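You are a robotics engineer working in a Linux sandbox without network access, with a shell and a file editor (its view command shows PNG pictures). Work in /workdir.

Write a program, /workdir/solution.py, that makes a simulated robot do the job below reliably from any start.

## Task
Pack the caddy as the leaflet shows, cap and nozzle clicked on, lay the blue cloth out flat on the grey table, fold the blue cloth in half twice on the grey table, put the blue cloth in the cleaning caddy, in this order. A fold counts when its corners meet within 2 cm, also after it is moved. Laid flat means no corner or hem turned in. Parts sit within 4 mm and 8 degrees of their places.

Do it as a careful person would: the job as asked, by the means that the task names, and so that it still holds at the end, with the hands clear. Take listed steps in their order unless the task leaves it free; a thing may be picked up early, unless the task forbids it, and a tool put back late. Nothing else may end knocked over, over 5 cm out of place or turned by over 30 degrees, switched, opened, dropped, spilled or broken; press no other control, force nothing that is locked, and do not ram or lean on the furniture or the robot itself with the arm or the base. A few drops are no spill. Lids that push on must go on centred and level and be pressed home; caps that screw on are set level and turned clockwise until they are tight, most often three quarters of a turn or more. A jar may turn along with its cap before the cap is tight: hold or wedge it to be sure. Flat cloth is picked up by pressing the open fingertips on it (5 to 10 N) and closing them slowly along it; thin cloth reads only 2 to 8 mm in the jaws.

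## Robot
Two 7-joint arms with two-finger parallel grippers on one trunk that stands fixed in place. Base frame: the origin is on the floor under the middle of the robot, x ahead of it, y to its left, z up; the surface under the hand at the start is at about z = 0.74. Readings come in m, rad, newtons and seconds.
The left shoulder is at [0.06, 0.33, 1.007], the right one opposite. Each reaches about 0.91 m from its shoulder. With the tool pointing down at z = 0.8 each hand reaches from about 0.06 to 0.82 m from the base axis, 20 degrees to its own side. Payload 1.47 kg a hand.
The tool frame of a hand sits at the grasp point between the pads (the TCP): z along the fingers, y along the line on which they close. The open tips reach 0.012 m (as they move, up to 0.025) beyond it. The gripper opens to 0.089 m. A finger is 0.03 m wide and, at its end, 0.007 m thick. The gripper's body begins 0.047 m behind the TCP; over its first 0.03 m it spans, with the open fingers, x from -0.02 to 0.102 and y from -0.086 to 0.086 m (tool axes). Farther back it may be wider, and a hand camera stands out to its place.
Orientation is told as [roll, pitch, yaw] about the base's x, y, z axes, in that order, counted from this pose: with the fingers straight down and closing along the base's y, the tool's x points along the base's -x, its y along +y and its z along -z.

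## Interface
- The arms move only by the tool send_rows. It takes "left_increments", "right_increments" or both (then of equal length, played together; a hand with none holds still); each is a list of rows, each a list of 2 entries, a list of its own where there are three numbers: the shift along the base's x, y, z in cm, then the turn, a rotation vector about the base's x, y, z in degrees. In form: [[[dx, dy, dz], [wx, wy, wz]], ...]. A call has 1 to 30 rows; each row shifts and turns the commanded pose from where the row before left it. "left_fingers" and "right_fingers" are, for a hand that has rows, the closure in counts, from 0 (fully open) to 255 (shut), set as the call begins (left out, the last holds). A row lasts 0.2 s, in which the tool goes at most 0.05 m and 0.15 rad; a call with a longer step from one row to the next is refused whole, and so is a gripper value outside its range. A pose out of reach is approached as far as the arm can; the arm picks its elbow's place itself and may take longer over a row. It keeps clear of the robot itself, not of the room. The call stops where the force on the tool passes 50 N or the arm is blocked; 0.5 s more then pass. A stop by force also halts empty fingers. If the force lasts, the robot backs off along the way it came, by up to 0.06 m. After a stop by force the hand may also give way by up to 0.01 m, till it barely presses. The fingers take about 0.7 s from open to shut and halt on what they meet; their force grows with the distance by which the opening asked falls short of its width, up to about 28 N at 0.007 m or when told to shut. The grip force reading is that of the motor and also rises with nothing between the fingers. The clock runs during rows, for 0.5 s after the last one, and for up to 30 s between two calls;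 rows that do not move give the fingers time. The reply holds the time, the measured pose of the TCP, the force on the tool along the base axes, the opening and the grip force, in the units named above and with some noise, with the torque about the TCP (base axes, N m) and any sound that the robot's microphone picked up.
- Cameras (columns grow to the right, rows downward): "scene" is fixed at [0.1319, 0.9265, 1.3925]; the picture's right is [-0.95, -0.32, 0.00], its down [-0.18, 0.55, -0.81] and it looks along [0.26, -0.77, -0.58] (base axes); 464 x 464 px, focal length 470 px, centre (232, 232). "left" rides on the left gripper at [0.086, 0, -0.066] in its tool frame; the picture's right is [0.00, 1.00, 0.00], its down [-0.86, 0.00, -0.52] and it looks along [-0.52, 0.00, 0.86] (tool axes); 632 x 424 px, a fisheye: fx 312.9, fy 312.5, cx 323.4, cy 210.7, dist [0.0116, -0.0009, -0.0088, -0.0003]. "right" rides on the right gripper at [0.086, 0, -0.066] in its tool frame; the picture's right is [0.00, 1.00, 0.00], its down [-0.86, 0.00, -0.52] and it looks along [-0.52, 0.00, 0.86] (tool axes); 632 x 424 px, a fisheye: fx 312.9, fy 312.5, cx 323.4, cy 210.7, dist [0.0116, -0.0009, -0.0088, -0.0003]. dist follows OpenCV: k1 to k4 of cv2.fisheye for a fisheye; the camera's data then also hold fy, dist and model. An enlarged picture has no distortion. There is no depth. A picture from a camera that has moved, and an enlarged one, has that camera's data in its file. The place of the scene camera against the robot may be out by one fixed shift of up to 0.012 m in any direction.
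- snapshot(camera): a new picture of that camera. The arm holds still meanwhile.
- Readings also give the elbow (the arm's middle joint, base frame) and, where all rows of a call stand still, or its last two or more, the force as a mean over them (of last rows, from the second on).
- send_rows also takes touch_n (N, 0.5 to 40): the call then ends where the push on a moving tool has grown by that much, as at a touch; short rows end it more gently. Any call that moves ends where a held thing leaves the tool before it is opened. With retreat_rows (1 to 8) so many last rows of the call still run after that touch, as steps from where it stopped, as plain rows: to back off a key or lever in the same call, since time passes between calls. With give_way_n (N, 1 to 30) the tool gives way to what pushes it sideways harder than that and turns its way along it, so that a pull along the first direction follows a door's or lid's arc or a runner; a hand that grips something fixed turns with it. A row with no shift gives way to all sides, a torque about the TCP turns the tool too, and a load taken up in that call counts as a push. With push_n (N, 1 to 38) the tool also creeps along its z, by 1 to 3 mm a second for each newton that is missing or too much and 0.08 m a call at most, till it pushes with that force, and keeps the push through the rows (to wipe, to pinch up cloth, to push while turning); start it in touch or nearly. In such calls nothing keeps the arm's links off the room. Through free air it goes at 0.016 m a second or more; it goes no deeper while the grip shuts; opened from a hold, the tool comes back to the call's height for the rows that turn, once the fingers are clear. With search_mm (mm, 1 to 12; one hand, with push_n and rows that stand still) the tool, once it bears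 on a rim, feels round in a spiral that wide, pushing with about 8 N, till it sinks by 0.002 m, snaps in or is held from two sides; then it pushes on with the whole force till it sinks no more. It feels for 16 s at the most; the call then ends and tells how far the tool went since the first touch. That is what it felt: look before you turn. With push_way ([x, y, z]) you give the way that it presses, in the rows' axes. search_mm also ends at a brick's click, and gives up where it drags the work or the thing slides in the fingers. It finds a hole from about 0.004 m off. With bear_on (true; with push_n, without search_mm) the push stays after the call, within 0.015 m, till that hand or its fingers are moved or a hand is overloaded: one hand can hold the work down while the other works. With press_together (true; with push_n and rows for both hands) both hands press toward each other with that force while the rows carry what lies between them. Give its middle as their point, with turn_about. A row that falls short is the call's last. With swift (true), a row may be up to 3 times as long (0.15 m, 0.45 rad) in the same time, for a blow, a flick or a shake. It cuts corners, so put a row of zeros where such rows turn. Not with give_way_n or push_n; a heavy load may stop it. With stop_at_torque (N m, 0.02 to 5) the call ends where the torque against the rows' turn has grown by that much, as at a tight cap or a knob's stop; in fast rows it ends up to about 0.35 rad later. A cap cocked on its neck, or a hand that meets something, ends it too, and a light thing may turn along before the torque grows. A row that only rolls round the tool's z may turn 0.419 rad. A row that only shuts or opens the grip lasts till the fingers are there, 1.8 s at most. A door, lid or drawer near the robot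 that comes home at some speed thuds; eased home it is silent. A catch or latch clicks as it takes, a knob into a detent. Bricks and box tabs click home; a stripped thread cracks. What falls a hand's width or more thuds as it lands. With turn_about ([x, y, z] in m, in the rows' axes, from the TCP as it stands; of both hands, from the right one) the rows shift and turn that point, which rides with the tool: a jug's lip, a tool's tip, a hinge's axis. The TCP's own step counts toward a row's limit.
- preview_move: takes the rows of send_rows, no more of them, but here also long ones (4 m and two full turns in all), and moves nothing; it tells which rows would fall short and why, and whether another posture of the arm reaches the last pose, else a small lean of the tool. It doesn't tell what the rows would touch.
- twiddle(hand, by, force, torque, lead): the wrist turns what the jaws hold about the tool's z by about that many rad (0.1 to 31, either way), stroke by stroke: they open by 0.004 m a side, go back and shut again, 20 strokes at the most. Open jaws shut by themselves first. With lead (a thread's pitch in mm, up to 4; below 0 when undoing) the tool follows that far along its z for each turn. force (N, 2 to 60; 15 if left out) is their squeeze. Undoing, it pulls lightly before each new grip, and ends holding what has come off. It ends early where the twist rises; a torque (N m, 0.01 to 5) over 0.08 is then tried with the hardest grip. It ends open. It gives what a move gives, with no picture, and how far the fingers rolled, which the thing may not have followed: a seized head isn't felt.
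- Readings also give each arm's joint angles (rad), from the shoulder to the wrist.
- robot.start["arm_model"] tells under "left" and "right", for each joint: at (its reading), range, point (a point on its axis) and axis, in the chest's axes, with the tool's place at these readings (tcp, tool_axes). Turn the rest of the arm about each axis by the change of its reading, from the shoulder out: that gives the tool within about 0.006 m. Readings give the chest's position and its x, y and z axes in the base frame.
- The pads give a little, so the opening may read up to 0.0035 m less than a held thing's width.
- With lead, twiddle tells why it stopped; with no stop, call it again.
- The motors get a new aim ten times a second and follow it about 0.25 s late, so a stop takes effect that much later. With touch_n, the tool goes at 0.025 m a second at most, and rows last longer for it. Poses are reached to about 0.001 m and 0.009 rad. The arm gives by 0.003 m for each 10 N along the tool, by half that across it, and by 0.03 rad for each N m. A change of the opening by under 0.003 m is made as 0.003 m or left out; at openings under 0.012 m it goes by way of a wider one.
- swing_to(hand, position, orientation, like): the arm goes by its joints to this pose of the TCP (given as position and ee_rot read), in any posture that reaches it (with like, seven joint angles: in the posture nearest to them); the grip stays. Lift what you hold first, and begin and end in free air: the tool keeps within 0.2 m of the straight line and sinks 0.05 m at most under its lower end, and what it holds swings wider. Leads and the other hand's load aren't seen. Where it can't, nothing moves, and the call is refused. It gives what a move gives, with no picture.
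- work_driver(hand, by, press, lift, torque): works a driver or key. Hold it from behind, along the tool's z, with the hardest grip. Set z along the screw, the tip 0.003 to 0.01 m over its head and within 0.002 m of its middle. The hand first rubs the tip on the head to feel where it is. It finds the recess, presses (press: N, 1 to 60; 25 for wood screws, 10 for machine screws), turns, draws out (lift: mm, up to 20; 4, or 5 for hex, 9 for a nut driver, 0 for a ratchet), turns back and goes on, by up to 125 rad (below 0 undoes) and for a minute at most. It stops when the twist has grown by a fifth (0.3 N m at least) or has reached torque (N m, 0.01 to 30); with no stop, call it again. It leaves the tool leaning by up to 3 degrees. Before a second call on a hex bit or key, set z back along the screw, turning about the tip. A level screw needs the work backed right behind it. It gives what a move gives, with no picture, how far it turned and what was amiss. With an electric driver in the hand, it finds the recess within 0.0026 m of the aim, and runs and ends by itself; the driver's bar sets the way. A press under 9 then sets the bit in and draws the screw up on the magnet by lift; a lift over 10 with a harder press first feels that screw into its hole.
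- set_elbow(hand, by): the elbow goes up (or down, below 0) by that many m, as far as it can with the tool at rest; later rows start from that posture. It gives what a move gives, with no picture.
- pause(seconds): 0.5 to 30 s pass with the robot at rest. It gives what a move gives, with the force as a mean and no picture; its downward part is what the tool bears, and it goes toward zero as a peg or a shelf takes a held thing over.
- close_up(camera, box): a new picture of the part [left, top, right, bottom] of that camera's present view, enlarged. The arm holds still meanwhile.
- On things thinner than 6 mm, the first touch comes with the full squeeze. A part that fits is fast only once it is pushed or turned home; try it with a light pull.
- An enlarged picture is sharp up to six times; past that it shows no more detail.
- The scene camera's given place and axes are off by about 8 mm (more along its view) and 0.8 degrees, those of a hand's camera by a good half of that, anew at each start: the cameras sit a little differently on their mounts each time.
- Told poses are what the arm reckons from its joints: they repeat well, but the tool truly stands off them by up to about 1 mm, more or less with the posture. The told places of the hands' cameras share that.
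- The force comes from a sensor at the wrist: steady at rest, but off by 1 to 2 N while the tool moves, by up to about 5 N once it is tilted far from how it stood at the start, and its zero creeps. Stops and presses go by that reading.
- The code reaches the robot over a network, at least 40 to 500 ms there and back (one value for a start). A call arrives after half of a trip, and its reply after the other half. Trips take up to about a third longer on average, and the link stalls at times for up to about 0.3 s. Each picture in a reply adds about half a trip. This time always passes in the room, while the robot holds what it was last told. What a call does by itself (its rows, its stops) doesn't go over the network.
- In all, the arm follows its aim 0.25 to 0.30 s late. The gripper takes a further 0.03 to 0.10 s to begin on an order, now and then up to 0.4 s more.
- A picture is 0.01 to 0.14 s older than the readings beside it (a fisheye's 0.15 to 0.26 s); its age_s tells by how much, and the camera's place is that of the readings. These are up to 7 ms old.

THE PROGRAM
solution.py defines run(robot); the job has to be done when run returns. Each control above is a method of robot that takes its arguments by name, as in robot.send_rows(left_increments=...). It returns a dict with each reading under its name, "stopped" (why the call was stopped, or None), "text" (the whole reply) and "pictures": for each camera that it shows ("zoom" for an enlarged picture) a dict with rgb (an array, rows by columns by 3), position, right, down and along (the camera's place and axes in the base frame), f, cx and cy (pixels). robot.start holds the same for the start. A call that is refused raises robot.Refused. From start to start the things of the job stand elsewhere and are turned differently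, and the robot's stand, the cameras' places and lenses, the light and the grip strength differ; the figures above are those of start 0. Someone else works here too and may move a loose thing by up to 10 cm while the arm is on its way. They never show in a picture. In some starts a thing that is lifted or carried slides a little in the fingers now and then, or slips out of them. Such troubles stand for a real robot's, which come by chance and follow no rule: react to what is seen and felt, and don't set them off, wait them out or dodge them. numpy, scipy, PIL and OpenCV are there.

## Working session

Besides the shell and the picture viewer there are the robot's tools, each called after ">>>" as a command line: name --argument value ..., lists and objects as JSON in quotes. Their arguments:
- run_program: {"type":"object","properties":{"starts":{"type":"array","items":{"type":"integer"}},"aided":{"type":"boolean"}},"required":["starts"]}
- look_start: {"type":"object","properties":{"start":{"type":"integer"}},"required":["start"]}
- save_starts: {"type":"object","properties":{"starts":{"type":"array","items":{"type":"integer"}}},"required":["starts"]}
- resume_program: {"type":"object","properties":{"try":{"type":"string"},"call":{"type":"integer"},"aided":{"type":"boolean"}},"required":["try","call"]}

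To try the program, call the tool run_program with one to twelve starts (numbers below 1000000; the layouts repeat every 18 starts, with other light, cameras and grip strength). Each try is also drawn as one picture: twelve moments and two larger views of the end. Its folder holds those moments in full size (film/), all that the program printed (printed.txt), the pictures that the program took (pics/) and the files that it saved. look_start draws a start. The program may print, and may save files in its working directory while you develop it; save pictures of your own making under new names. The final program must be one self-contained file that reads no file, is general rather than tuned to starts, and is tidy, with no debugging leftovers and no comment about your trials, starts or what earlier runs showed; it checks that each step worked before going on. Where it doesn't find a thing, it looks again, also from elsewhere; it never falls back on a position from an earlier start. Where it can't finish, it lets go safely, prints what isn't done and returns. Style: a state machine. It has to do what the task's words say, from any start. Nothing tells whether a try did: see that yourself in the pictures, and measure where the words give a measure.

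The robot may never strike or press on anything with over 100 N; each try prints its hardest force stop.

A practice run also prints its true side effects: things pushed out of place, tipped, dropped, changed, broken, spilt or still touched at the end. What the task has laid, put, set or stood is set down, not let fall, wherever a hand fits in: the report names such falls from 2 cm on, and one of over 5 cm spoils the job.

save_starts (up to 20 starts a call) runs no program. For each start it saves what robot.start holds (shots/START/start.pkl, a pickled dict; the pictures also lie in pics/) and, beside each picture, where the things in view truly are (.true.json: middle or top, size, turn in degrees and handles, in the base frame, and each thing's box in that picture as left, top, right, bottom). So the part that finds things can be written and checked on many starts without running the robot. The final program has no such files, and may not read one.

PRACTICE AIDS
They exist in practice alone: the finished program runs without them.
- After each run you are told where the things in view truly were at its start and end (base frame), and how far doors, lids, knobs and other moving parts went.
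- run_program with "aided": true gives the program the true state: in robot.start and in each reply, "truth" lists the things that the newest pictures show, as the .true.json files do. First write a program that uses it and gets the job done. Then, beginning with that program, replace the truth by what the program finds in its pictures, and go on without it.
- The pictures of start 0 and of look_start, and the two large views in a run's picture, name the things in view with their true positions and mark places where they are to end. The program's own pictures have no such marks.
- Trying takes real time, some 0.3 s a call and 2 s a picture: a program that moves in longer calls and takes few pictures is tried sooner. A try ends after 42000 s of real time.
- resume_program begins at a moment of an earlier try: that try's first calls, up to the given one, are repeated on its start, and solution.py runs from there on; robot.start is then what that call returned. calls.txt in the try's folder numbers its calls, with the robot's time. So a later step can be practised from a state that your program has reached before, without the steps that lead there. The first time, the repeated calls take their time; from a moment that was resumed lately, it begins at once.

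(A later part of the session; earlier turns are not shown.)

View /workdir/v/a.png

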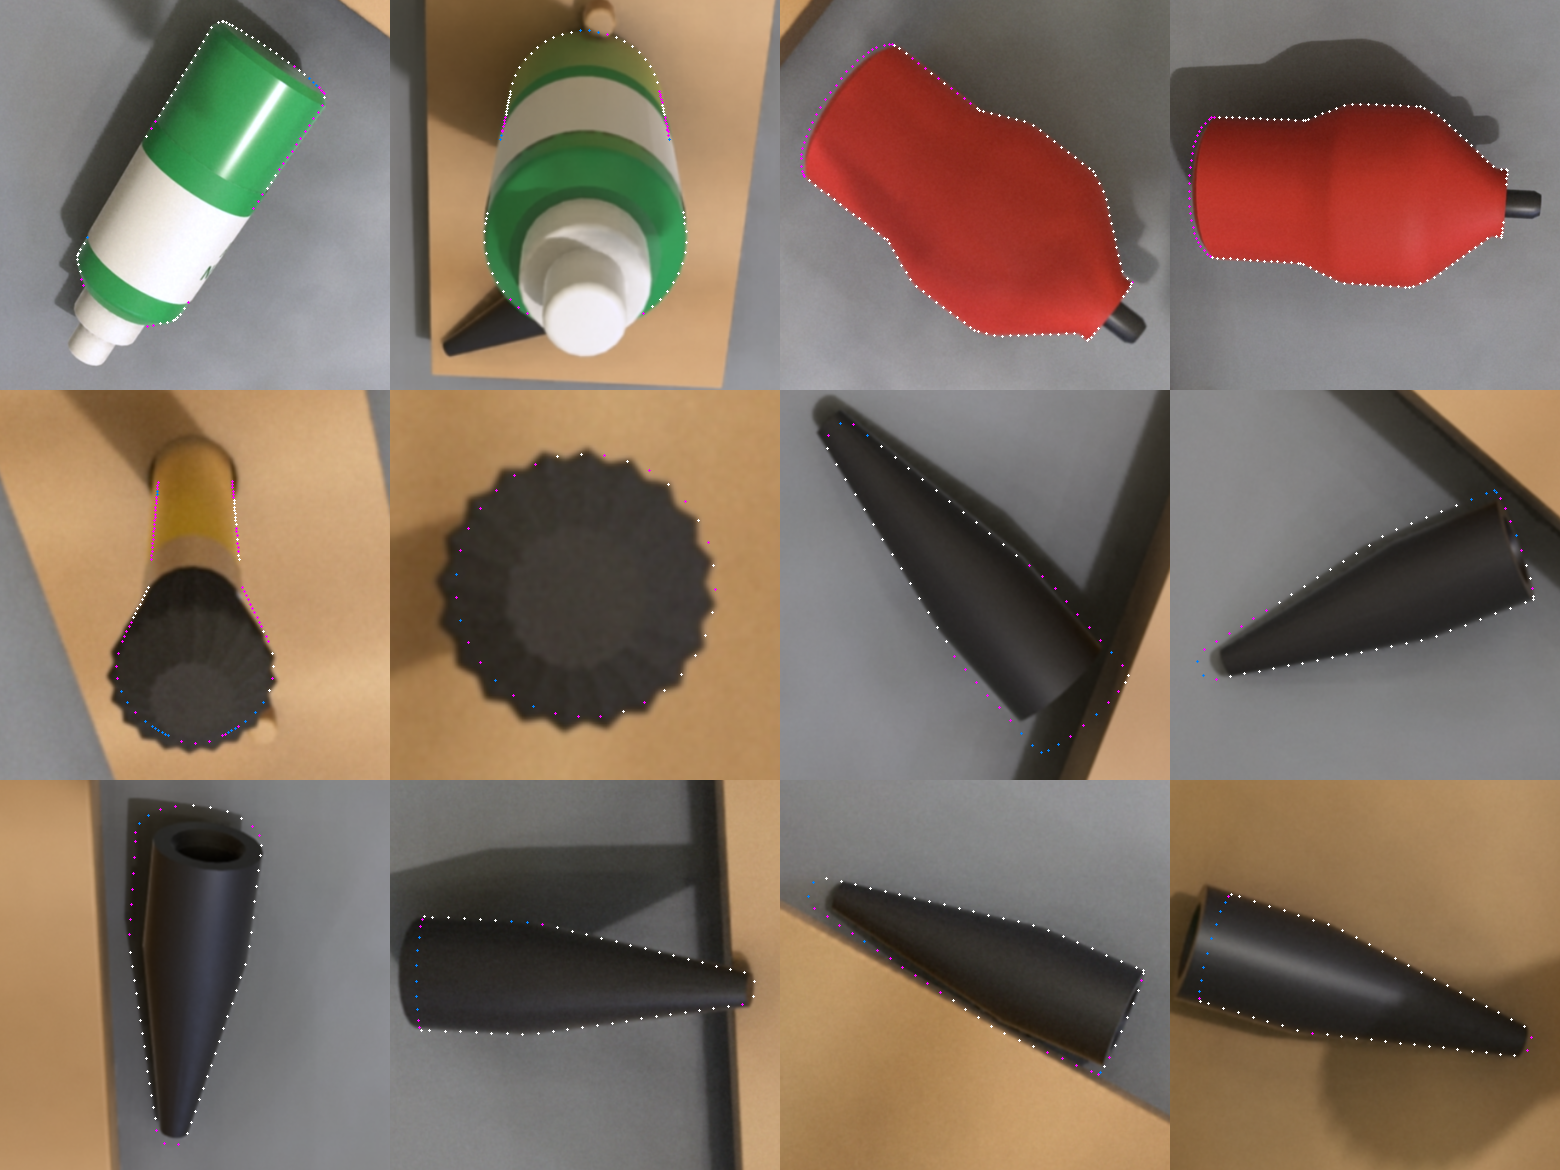

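```bash
cd /workdir; ls; ls src exp t; cat mkx.sh; cat src/a_base.py
```

```text
__pycache__
exp
mk.sh
mkx.sh
mont.py
pics
runs
s2.sh
s3.sh
shots
solution.py
src
start0
summ.sh
t
tab.py
v
exp:
d1.py
e1.py
e10.py
e11.py
e2.py
e3.py
e4.py
e5.py
e6.py
e7.py
e8.py
e9.py
lib10.py
lib11.py
lib8.py
r1.py
r2.py
r3.py
r4.py
rlib.py

src:
a_base.py
a_old.py
b_sight.py
c_parts.py
camx.py
dev.py
xlib.py

t:
c1.pkl
c10.pkl
c11.pkl
c12.pkl
c14.pkl
c16.pkl
c2.pkl
c4.pkl
c5.pkl
c6.pkl
c8.pkl
c9.pkl
cal1.pkl
cal1.py
col.py
fin1.py
fin2.py
ld.py
ov.py
prof.py
pv.py
tp.py
#!/bin/bash
cd /workdir; cat src/a_base.py "${@:1:$#-1}" src/dev.py "${@: -1}" > solution.py; python3 -m py_compile solution.py
from dataclasses import dataclass, replace
from functools import cached_property
from itertools import product

import cv2
import numpy as np
from scipy.optimize import least_squares
from scipy.spatial.transform import Rotation

HANDS = ("left", "right")
UP = np.array([0.0, 0.0, 1.0])
TOOL_DOWN = np.diag([-1.0, 1.0, -1.0])
FULL_GAP = 0.0887


# ---------------------------------------------------------------- geometry

def unit(v):
    v = np.asarray(v, float)
    return v / np.maximum(np.linalg.norm(v, axis=-1, keepdims=True), 1e-12)


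def turn(rotvec):
    return cv2.Rodrigues(np.asarray(rotvec, float))[0]


def rotvec(matrix):
    return Rotation.from_matrix(matrix).as_rotvec()


def angle(a, b):
    return float(np.arccos(np.clip(unit(a) @ unit(b), -1.0, 1.0)))


def heading(azimuth):
    return np.array([np.cos(azimuth), np.sin(azimuth), 0.0])


def azimuth_of(v):
    return float(np.arctan2(v[1], v[0]))


def at_height(point, z):
    return np.array([point[0], point[1], z])


def tool_axes(camera_side, lean=0.0):
    """Fingers down with the camera towards that azimuth; a positive lean lifts the camera."""
    x = heading(camera_side)
    return np.column_stack([x, np.cross(-UP, x), -UP]) @ turn([0.0, lean, 0.0])


def tip_length(gap):
    """How far the fingertips reach beyond the TCP at that opening."""
    return float(np.sqrt(0.055 ** 2 - (gap / 2 - 0.008) ** 2) - 0.0289)


def other(hand):
    return "left" if hand == "right" else "right"


# ---------------------------------------------------------------- the arms

class Arm:
    """Kinematics of one arm, from the model that the robot hands out."""

    def __init__(self, start, hand):
        model = start["arm_model"][hand]
        chest, axes = np.array(start["chest position"]), np.array(start["chest axes"])
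        self.zero = np.array(model["at"])
        self.limits = np.array(model["range"])
        self.points = np.array(model["point"]) @ axes + chest
        self.axes = np.array([unit(a) for a in np.array(model["axis"]) @ axes])
        self.tcp = np.array(model["tcp"]) @ axes + chest
        self.tool = Rotation.from_matrix((np.array(model["tool_axes"]) @ axes).T).as_matrix()
        self.shoulder = self.points[0]

    def forward(self, q):
        R, t = np.eye(3), np.zeros(3)
        points, axes = np.empty((7, 3)), np.empty((7, 3))
        for i in range(7):
            points[i], axes[i] = R @ self.points[i] + t, R @ self.axes[i]
            R = R @ turn(self.axes[i] * (q[i] - self.zero[i]))
            t = points[i] - R @ self.points[i]
        return R @ self.tcp + t, R @ self.tool, points, axes

    def solve(self, p, R, seed):
        """Joint angles for a pose, with the elbow kept up; None where it is out of reach."""
        q = np.array(seed, float)
        for _ in range(40):
            tcp, tool, points, axes = self.forward(q)
            error = np.r_[p - tcp, 0.25 * cv2.Rodrigues(R @ tool.T)[0].ravel(), -0.02 * q[2]]
            if np.abs(error[:6]).max() < 3e-4:
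                q[6] = (q[6] + np.pi) % (2 * np.pi) - np.pi
                return q
            J = np.vstack([np.cross(axes, tcp - points).T, 0.25 * axes.T, 0.02 * np.eye(7)[2]])
            step = np.linalg.solve(J.T @ J + 2e-4 * np.eye(7), J.T @ error)
            q += step * min(1.0, 0.5 / max(np.abs(step).max(), 1e-9))
            q[:6] = np.clip(q[:6], self.limits[:6, 0] + 0.1, self.limits[:6, 1] - 0.1)
            q[3] = max(q[3], 0.25)
        return None

    def posture(self, p, R):
        """The plain elbow-up posture for a pose."""
        bearing = azimuth_of(p - 0.25 * R[:, 2] - self.shoulder)
        seed = np.array([bearing * np.sign(self.axes[0, 2]), 0.0, 0.0, 1.9, 0.0, 1.2, 0.0])
        _, tool, _, axes = self.forward(seed)
        tilt = np.cross(tool[:, 2], R[:, 2])
        upright = turn(-unit(tilt) * angle(tool[:, 2], R[:, 2])) @ R
        seed[6] = rotvec(upright @ tool.T) @ axes[6]
        return self.solve(np.asarray(p, float), R, seed)

    def ease(self, p, R):
        """Room left in the tightest joint (rad) at that pose; below zero where it can't be held."""
        q = self.posture(p, R)
        if q is None:
            return -1.0
        return float(np.minimum(q - self.limits[:, 0], self.limits[:, 1] - q).min())


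class Body:
    """Moves the two arms and keeps the newest readings."""

    STEP, TURN = 0.048, 0.145

    def __init__(self, robot):
        self.robot = robot
        self.reading = robot.start
        self.arms = {hand: Arm(robot.start, hand) for hand in HANDS}

    def call(self, name, **arguments):
        reply = getattr(self.robot, name)(**arguments)
        if "left_position" in reply:
            self.reading = reply
        return reply

    def pose(self, hand):
        R = Rotation.from_euler("xyz", self.reading[hand + "_ee_rot"]).as_matrix() @ TOOL_DOWN
        return np.array(self.reading[hand + "_position"]), R

    def at(self, hand):
        return np.array(self.reading[hand + "_position"])

    def joints(self, hand):
        return np.array(self.reading[hand + "_joint angles"])

    def gap(self, hand):
        return self.reading[hand + "_finger_gap"]

    def force(self, hand):
        return np.array(self.reading[hand + "_force"])

    def follow(self, paths, gaps=None, **options):
        """Plays lists of poses, a row each; gaps sets the jaws' openings as it begins."""
        count = max(len(path) for path in paths.values())
        rows = {}
        for hand, path in paths.items():
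            poses = [self.pose(hand)] + list(path) + [path[-1]] * (count - len(path))
            rows[hand] = [[(100 * (b[0] - a[0])).tolist(), np.degrees(rotvec(b[1] @ a[1].T)).tolist()]
                          for a, b in zip(poses, poses[1:])]
        for first in range(0, count, 30):
            arguments = {hand + "_increments": rows[hand][first:first + 30] for hand in rows}
            for hand, gap in (gaps or {}).items():
                arguments[hand + "_fingers"] = int(np.clip(round(255 * (1 - gap / FULL_GAP)), 0, 255))
            reply = self.call("send_rows", **arguments, **options)
            if reply["stopped"]:
                break
        return reply

    def line(self, start, end, count):
        swing = rotvec(end[1] @ start[1].T)
        return [(start[0] + s * (end[0] - start[0]), turn(s * swing) @ start[1])
                for s in np.arange(1, count + 1) / count]

    def rows_needed(self, start, end, step):
        return max(1, int(np.ceil(max(np.linalg.norm(end[0] - start[0]) / step,
                                      np.linalg.norm(rotvec(end[1] @ start[1].T)) / self.TURN))))

    def through(self, routes, step=STEP):
        """Rows along straight legs through the given poses, the hands keeping pace leg by leg."""
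        paths = {hand: [] for hand in routes}
        last = {hand: self.pose(hand) for hand in routes}
        for leg in range(max(len(route) for route in routes.values())):
            ends = {hand: route[min(leg, len(route) - 1)] for hand, route in routes.items()}
            ends = {hand: (np.asarray(p, float), last[hand][1] if R is None else R) for hand, (p, R) in ends.items()}
            count = max(self.rows_needed(last[hand], ends[hand], step) for hand in routes)
            for hand in routes:
                paths[hand] += self.line(last[hand], ends[hand], count)
            last = ends
        return paths

    def move(self, hand, p, R=None, gap=None, step=STEP, **options):
        return self.follow(self.through({hand: [(p, R)]}, step), None if gap is None else {hand: gap}, **options)

    def still(self, hands, rows, gaps=None, **options):
        return self.follow({hand: [self.pose(hand)] * rows for hand in hands}, gaps, **options)

    def way_round(self, hand, p, R, pieces=4):
        """Orientations on the way to a pose that keep the wrist off its stops."""
        arm, now = self.arms[hand], self.joints(hand)
        goal = arm.posture(p, R)
        if goal is None:
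            return [pose[1] for pose in self.line(self.pose(hand), (p, R), pieces)]
        return [arm.forward(now + s * (goal - now))[1] for s in np.arange(1, pieces) / pieces] + [R]

    def crossing(self, hand, p, R):
        p, start = np.asarray(p, float), self.pose(hand)[0]
        turns = self.way_round(hand, p, R)
        return [(start + (i + 1) / len(turns) * (p - start), way) for i, way in enumerate(turns)]

    def swing(self, hand, p, R):
        goal = self.arms[hand].posture(p, R)
        orientation = Rotation.from_matrix(R @ TOOL_DOWN).as_euler("xyz")
        self.call("swing_to", hand=hand, position=[float(v) for v in p], orientation=orientation.tolist(),
                  like=goal.tolist())
```

```bash
cd /workdir; cat src/b_sight.py
```

```text
# ---------------------------------------------------------------- the cameras

class View:
    """A picture with the geometry of the camera that took it; the grey table reads 1 in each colour."""

    def __init__(self, picture, tool=None, mount=np.zeros(6), grey=np.ones(3), gap=FULL_GAP):
        self.rgb = cv2.GaussianBlur(np.float32(picture["rgb"]), (0, 0), 0.7) / np.float32(grey)
        self.origin = np.array(picture["position"], float)
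        self.axes = np.array([picture["right"], picture["down"], picture["along"]], float)
        self.centre = np.array([picture["cx"], picture["cy"]], float)
        self.focal = np.array([picture["f"], picture.get("fy", picture["f"])], float)
        self.fisheye = np.array(picture["dist"], float) if picture.get("model") == "fisheye" else None
        self.size = np.array(self.rgb.shape[1::-1])
        self.tool, self.gap = tool, gap
        if tool is not None:
            self.origin = self.origin + tool[1] @ mount[:3]
            self.axes = self.axes @ turn(tool[1] @ mount[3:]).T

    def bend(self, theta):
        return theta * np.polyval(np.r_[self.fisheye[::-1], 1.0], theta ** 2)

    def pixels(self, points):
        q = (np.asarray(points, float) - self.origin) @ self.axes.T
        if self.fisheye is None:
            flat = q[..., :2] / np.maximum(q[..., 2:], 1e-3)
        else:
            radius = np.maximum(np.linalg.norm(q[..., :2], axis=-1, keepdims=True), 1e-9)
            flat = q[..., :2] / radius * self.bend(np.minimum(np.arctan2(radius, q[..., 2:]), 1.45))
        return self.centre + self.focal * flat

    def rays(self, pixels):
        flat = (np.asarray(pixels, float) - self.centre) / self.focal
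        if self.fisheye is not None:
            radius = np.maximum(np.linalg.norm(flat, axis=-1, keepdims=True), 1e-9)
            theta = radius.copy()
            for _ in range(4):
                theta += radius - self.bend(theta)
            flat = flat / radius * np.tan(np.minimum(theta, 1.5))
        return unit(np.concatenate([flat, np.ones_like(flat[..., :1])], axis=-1) @ self.axes)

    def on_level(self, pixels, z):
        rays = self.rays(pixels)
        return self.origin + rays * ((z - self.origin[2]) / np.minimum(rays[..., 2:], -1e-3))

    def sample(self, image, points):
        """The image's values where the points appear; not a number outside the picture."""
        pixels = np.float32(self.pixels(points))
        grid = pixels.reshape(-1, pixels.shape[-2], 2)
        values = cv2.remap(np.float32(image), grid[..., 0], grid[..., 1], cv2.INTER_LINEAR,
                           borderMode=cv2.BORDER_CONSTANT, borderValue=[np.nan] * 4)
        return values.reshape(pixels.shape[:-1] + image.shape[2:])

    def grain(self, point):
        """The width of a pixel at that point."""
        return float(np.linalg.norm(point - self.origin) / self.focal[0])

    @cached_property
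    def hsv(self):
        return cv2.cvtColor(self.rgb, cv2.COLOR_RGB2HSV)

    def coloured(self, name):
        hue, saturation, value = cv2.split(self.hsv)
        if name == "dark":
            width = int(0.035 * self.focal[0] / max(self.origin[2] - 0.8, 0.08))
            around = cv2.morphologyEx(value, cv2.MORPH_CLOSE, np.ones((width, width)))
            return (value < 0.52 * np.minimum(around, 1.15 * np.median(value))) & (saturation * value < 0.14)
        (low, high), (pale, strong) = COLOURS[name]
        return ((hue - low) % 360 < high - low) & (saturation > pale) & (saturation < strong) & (value > 0.15)

    @cached_property
    def fingers(self):
        """Where the hand's own fingers and body stand in the picture."""
        mask = np.zeros(self.rgb.shape[:2], np.uint8)
        if self.tool is None:
            return mask > 0
        tip, inner = tip_length(self.gap), self.gap / 2
        boxes = [((inner, inner + 0.009), (tip - 0.042, tip)), ((inner, inner + 0.036), (tip - 0.075, tip - 0.04))]
        for side, (ys, zs) in product((-1, 1), boxes):
            corners = np.array(list(product((-0.016, 0.016), side * np.array(ys), zs)))
            pixels = self.pixels(self.tool[0] + corners @ self.tool[1].T)
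            cv2.fillConvexPoly(mask, cv2.convexHull(np.int32(np.clip(pixels, -5000, 5000))), 1)
        return mask > 0


COLOURS = {"green": ((110, 158), (0.27, 1.1)), "red": ((-12, 14), (0.5, 1.1)), "blue": ((203, 235), (0.3, 1.1)),
           "tan": ((27, 46), (0.2, 0.44)), "wood": ((22, 42), (0.4, 0.72)), "yellow": ((37, 52), (0.72, 1.1))}


def table_grey(view):
    """The colour that the bare table has in a picture taken from above it."""
    rgb = view.rgb[40:260, 120:-120].reshape(-1, 3)
    plain = rgb[(rgb.min(1) > 0.74 * rgb.max(1)) & (rgb.max(1) > 60)]
    chroma = plain / plain.sum(1, keepdims=True)
    off = np.linalg.norm(chroma - np.median(chroma, 0), axis=1)
    return np.median(plain[off <= np.median(off)], 0)


def across_view(view, points, tangents, outward):
    """Normals of edges as the camera sees them, to the side of outward."""
    normals = unit(np.cross(tangents, points - view.origin))
    return normals * np.sign((normals * outward).sum(-1, keepdims=True))


def edge_offsets(view, image, points, normals, reach):
    """How far along each normal the image falls most steeply, and by how much over three pixels."""
    grain = view.grain(points.mean(0))
    count = int(np.clip(2 * reach / grain, 8, 60))
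    steps = np.linspace(-reach, reach, count + 1)
    probes = points[:, None] + steps[:, None] * normals[:, None]
    half = max(1.5 * grain, reach / count) * normals[:, None]
    fall = np.nan_to_num(view.sample(image, probes - half) - view.sample(image, probes + half))
    best = (fall * (1 - 0.4 * (steps / reach) ** 2)).argmax(1)
    rows, inner = np.arange(len(points)), np.clip(best, 1, count - 1)
    before, peak, after = fall[rows, inner - 1], fall[rows, inner], fall[rows, inner + 1]
    fine = np.clip((before - after) / np.minimum(2 * (before - 2 * peak + after), -1e-6), -1, 1)
    return steps[inner] + fine * (steps[1] - steps[0]), np.where(best == inner, peak, 0.0)


def edge_equations(view, image, points, normals, pivot, reach, contrast=0.06):
    """Linear equations for the shift and turn that take a model's edges onto the picture's."""
    offsets, fall = edge_offsets(view, image, points, normals, reach)
    rays = unit(points + offsets[:, None] * normals - view.origin)
    planes = unit(normals - (normals * rays).sum(1, keepdims=True) * rays)
    rows = np.c_[planes, np.cross(points - pivot, planes)]
    return rows, ((view.origin - points) * planes).sum(1), np.clip(fall / contrast - 1, 0, 1)


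def robust_solution(rows, misses, trust, scale, prior_rows, prior_misses):
    """Least squares that sets far misses aside; the priors are in units of their own spread."""
    step = np.zeros(rows.shape[1])
    for width in (4, 2, 1, 1, 1):
        weights = trust / (1 + ((misses - rows @ step) / (width * scale)) ** 2) ** 2 / (3 * scale) ** 2
        step = np.linalg.solve(rows.T @ (weights[:, None] * rows) + prior_rows.T @ prior_rows,
                               rows.T @ (weights * misses) + prior_rows.T @ prior_misses)
    return step, float((trust * (np.abs(misses - rows @ step) < 2 * scale)).mean())


def finger_edges():
    """Points on the open fingers' outline in the tool frame, with the edges' directions and outsides."""
    edges = [((15, 51.7, -3), (15, 51.7, 8), (0, 1, 0)), ((15, 52.8, -26), (15, 52.8, -8), (0, 1, 0)),
             ((15, 47, 11.1), (15, 50.2, 11.1), (0, 0, 1)), ((-11, 44.35, 11.7), (9, 44.35, 11.7), (0, 0, 1)),
             ((-15.1, 44.35, -18), (-15.1, 44.35, 7), (-1, 0, 0))]
    rows = np.concatenate([np.c_[np.linspace(a, b, 10) / 1000, [np.subtract(b, a)] * 10, [n] * 10]
                           for a, b, n in edges])
    return np.split(np.r_[rows, rows * np.tile([1, -1, 1], 3)], 3, axis=1)


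def rough_mount(view):
    """The camera's shift on its mount, from where the dark fingers stand in a whole picture."""
    p, R = view.tool
    points, tangents, outward = (a[::2] @ R.T for a in finger_edges())
    band = 0.0012 * across_view(view, p + points, tangents, outward)
    light = np.minimum(view.rgb.max(2), 0.6)
    shifts = np.array(list(product(np.arange(-0.018, 0.0181, 0.0015), repeat=3)))
    places = p + points - (shifts @ R.T)[:, None]
    contrast = np.nan_to_num(view.sample(light, places + band) - view.sample(light, places - band))
    return np.r_[shifts[np.minimum(contrast, 0.25).sum(1).argmax()], np.zeros(3)]


def fine_mount(pictures, tool, mount, grey):
    """The camera's shift and turn on its mount, from enlarged pictures of the open fingers."""
    p, R = tool
    points, tangents, outward = (a @ R.T for a in finger_edges())
    spread, blur, met = np.r_[[0.02] * 3, [0.012] * 3, 0.0001], 0.0, 0.0
    for reach in (0.003, 0.002, 0.001, 0.0006, 0.0005):
        parts = []
        for picture in pictures:
            view = View(picture, tool, mount, grey)
            normals = across_view(view, p + points, tangents, outward)
            parts.append(edge_equations(view, -view.rgb.max(2), p + points, normals, view.origin, reach))
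        rows, misses, trust = (np.concatenate(column) for column in zip(*parts))
        rows = np.c_[-rows[:, :3] @ R, -rows[:, 3:] @ R, np.ones(len(rows))]
        step, met = robust_solution(rows, misses - blur, trust, reach / 8, np.diag(1 / spread),
                                    -np.r_[mount, blur] / spread)
        mount, blur = mount + step[:6], blur + step[6]
    return mount, met * len(pictures)
```

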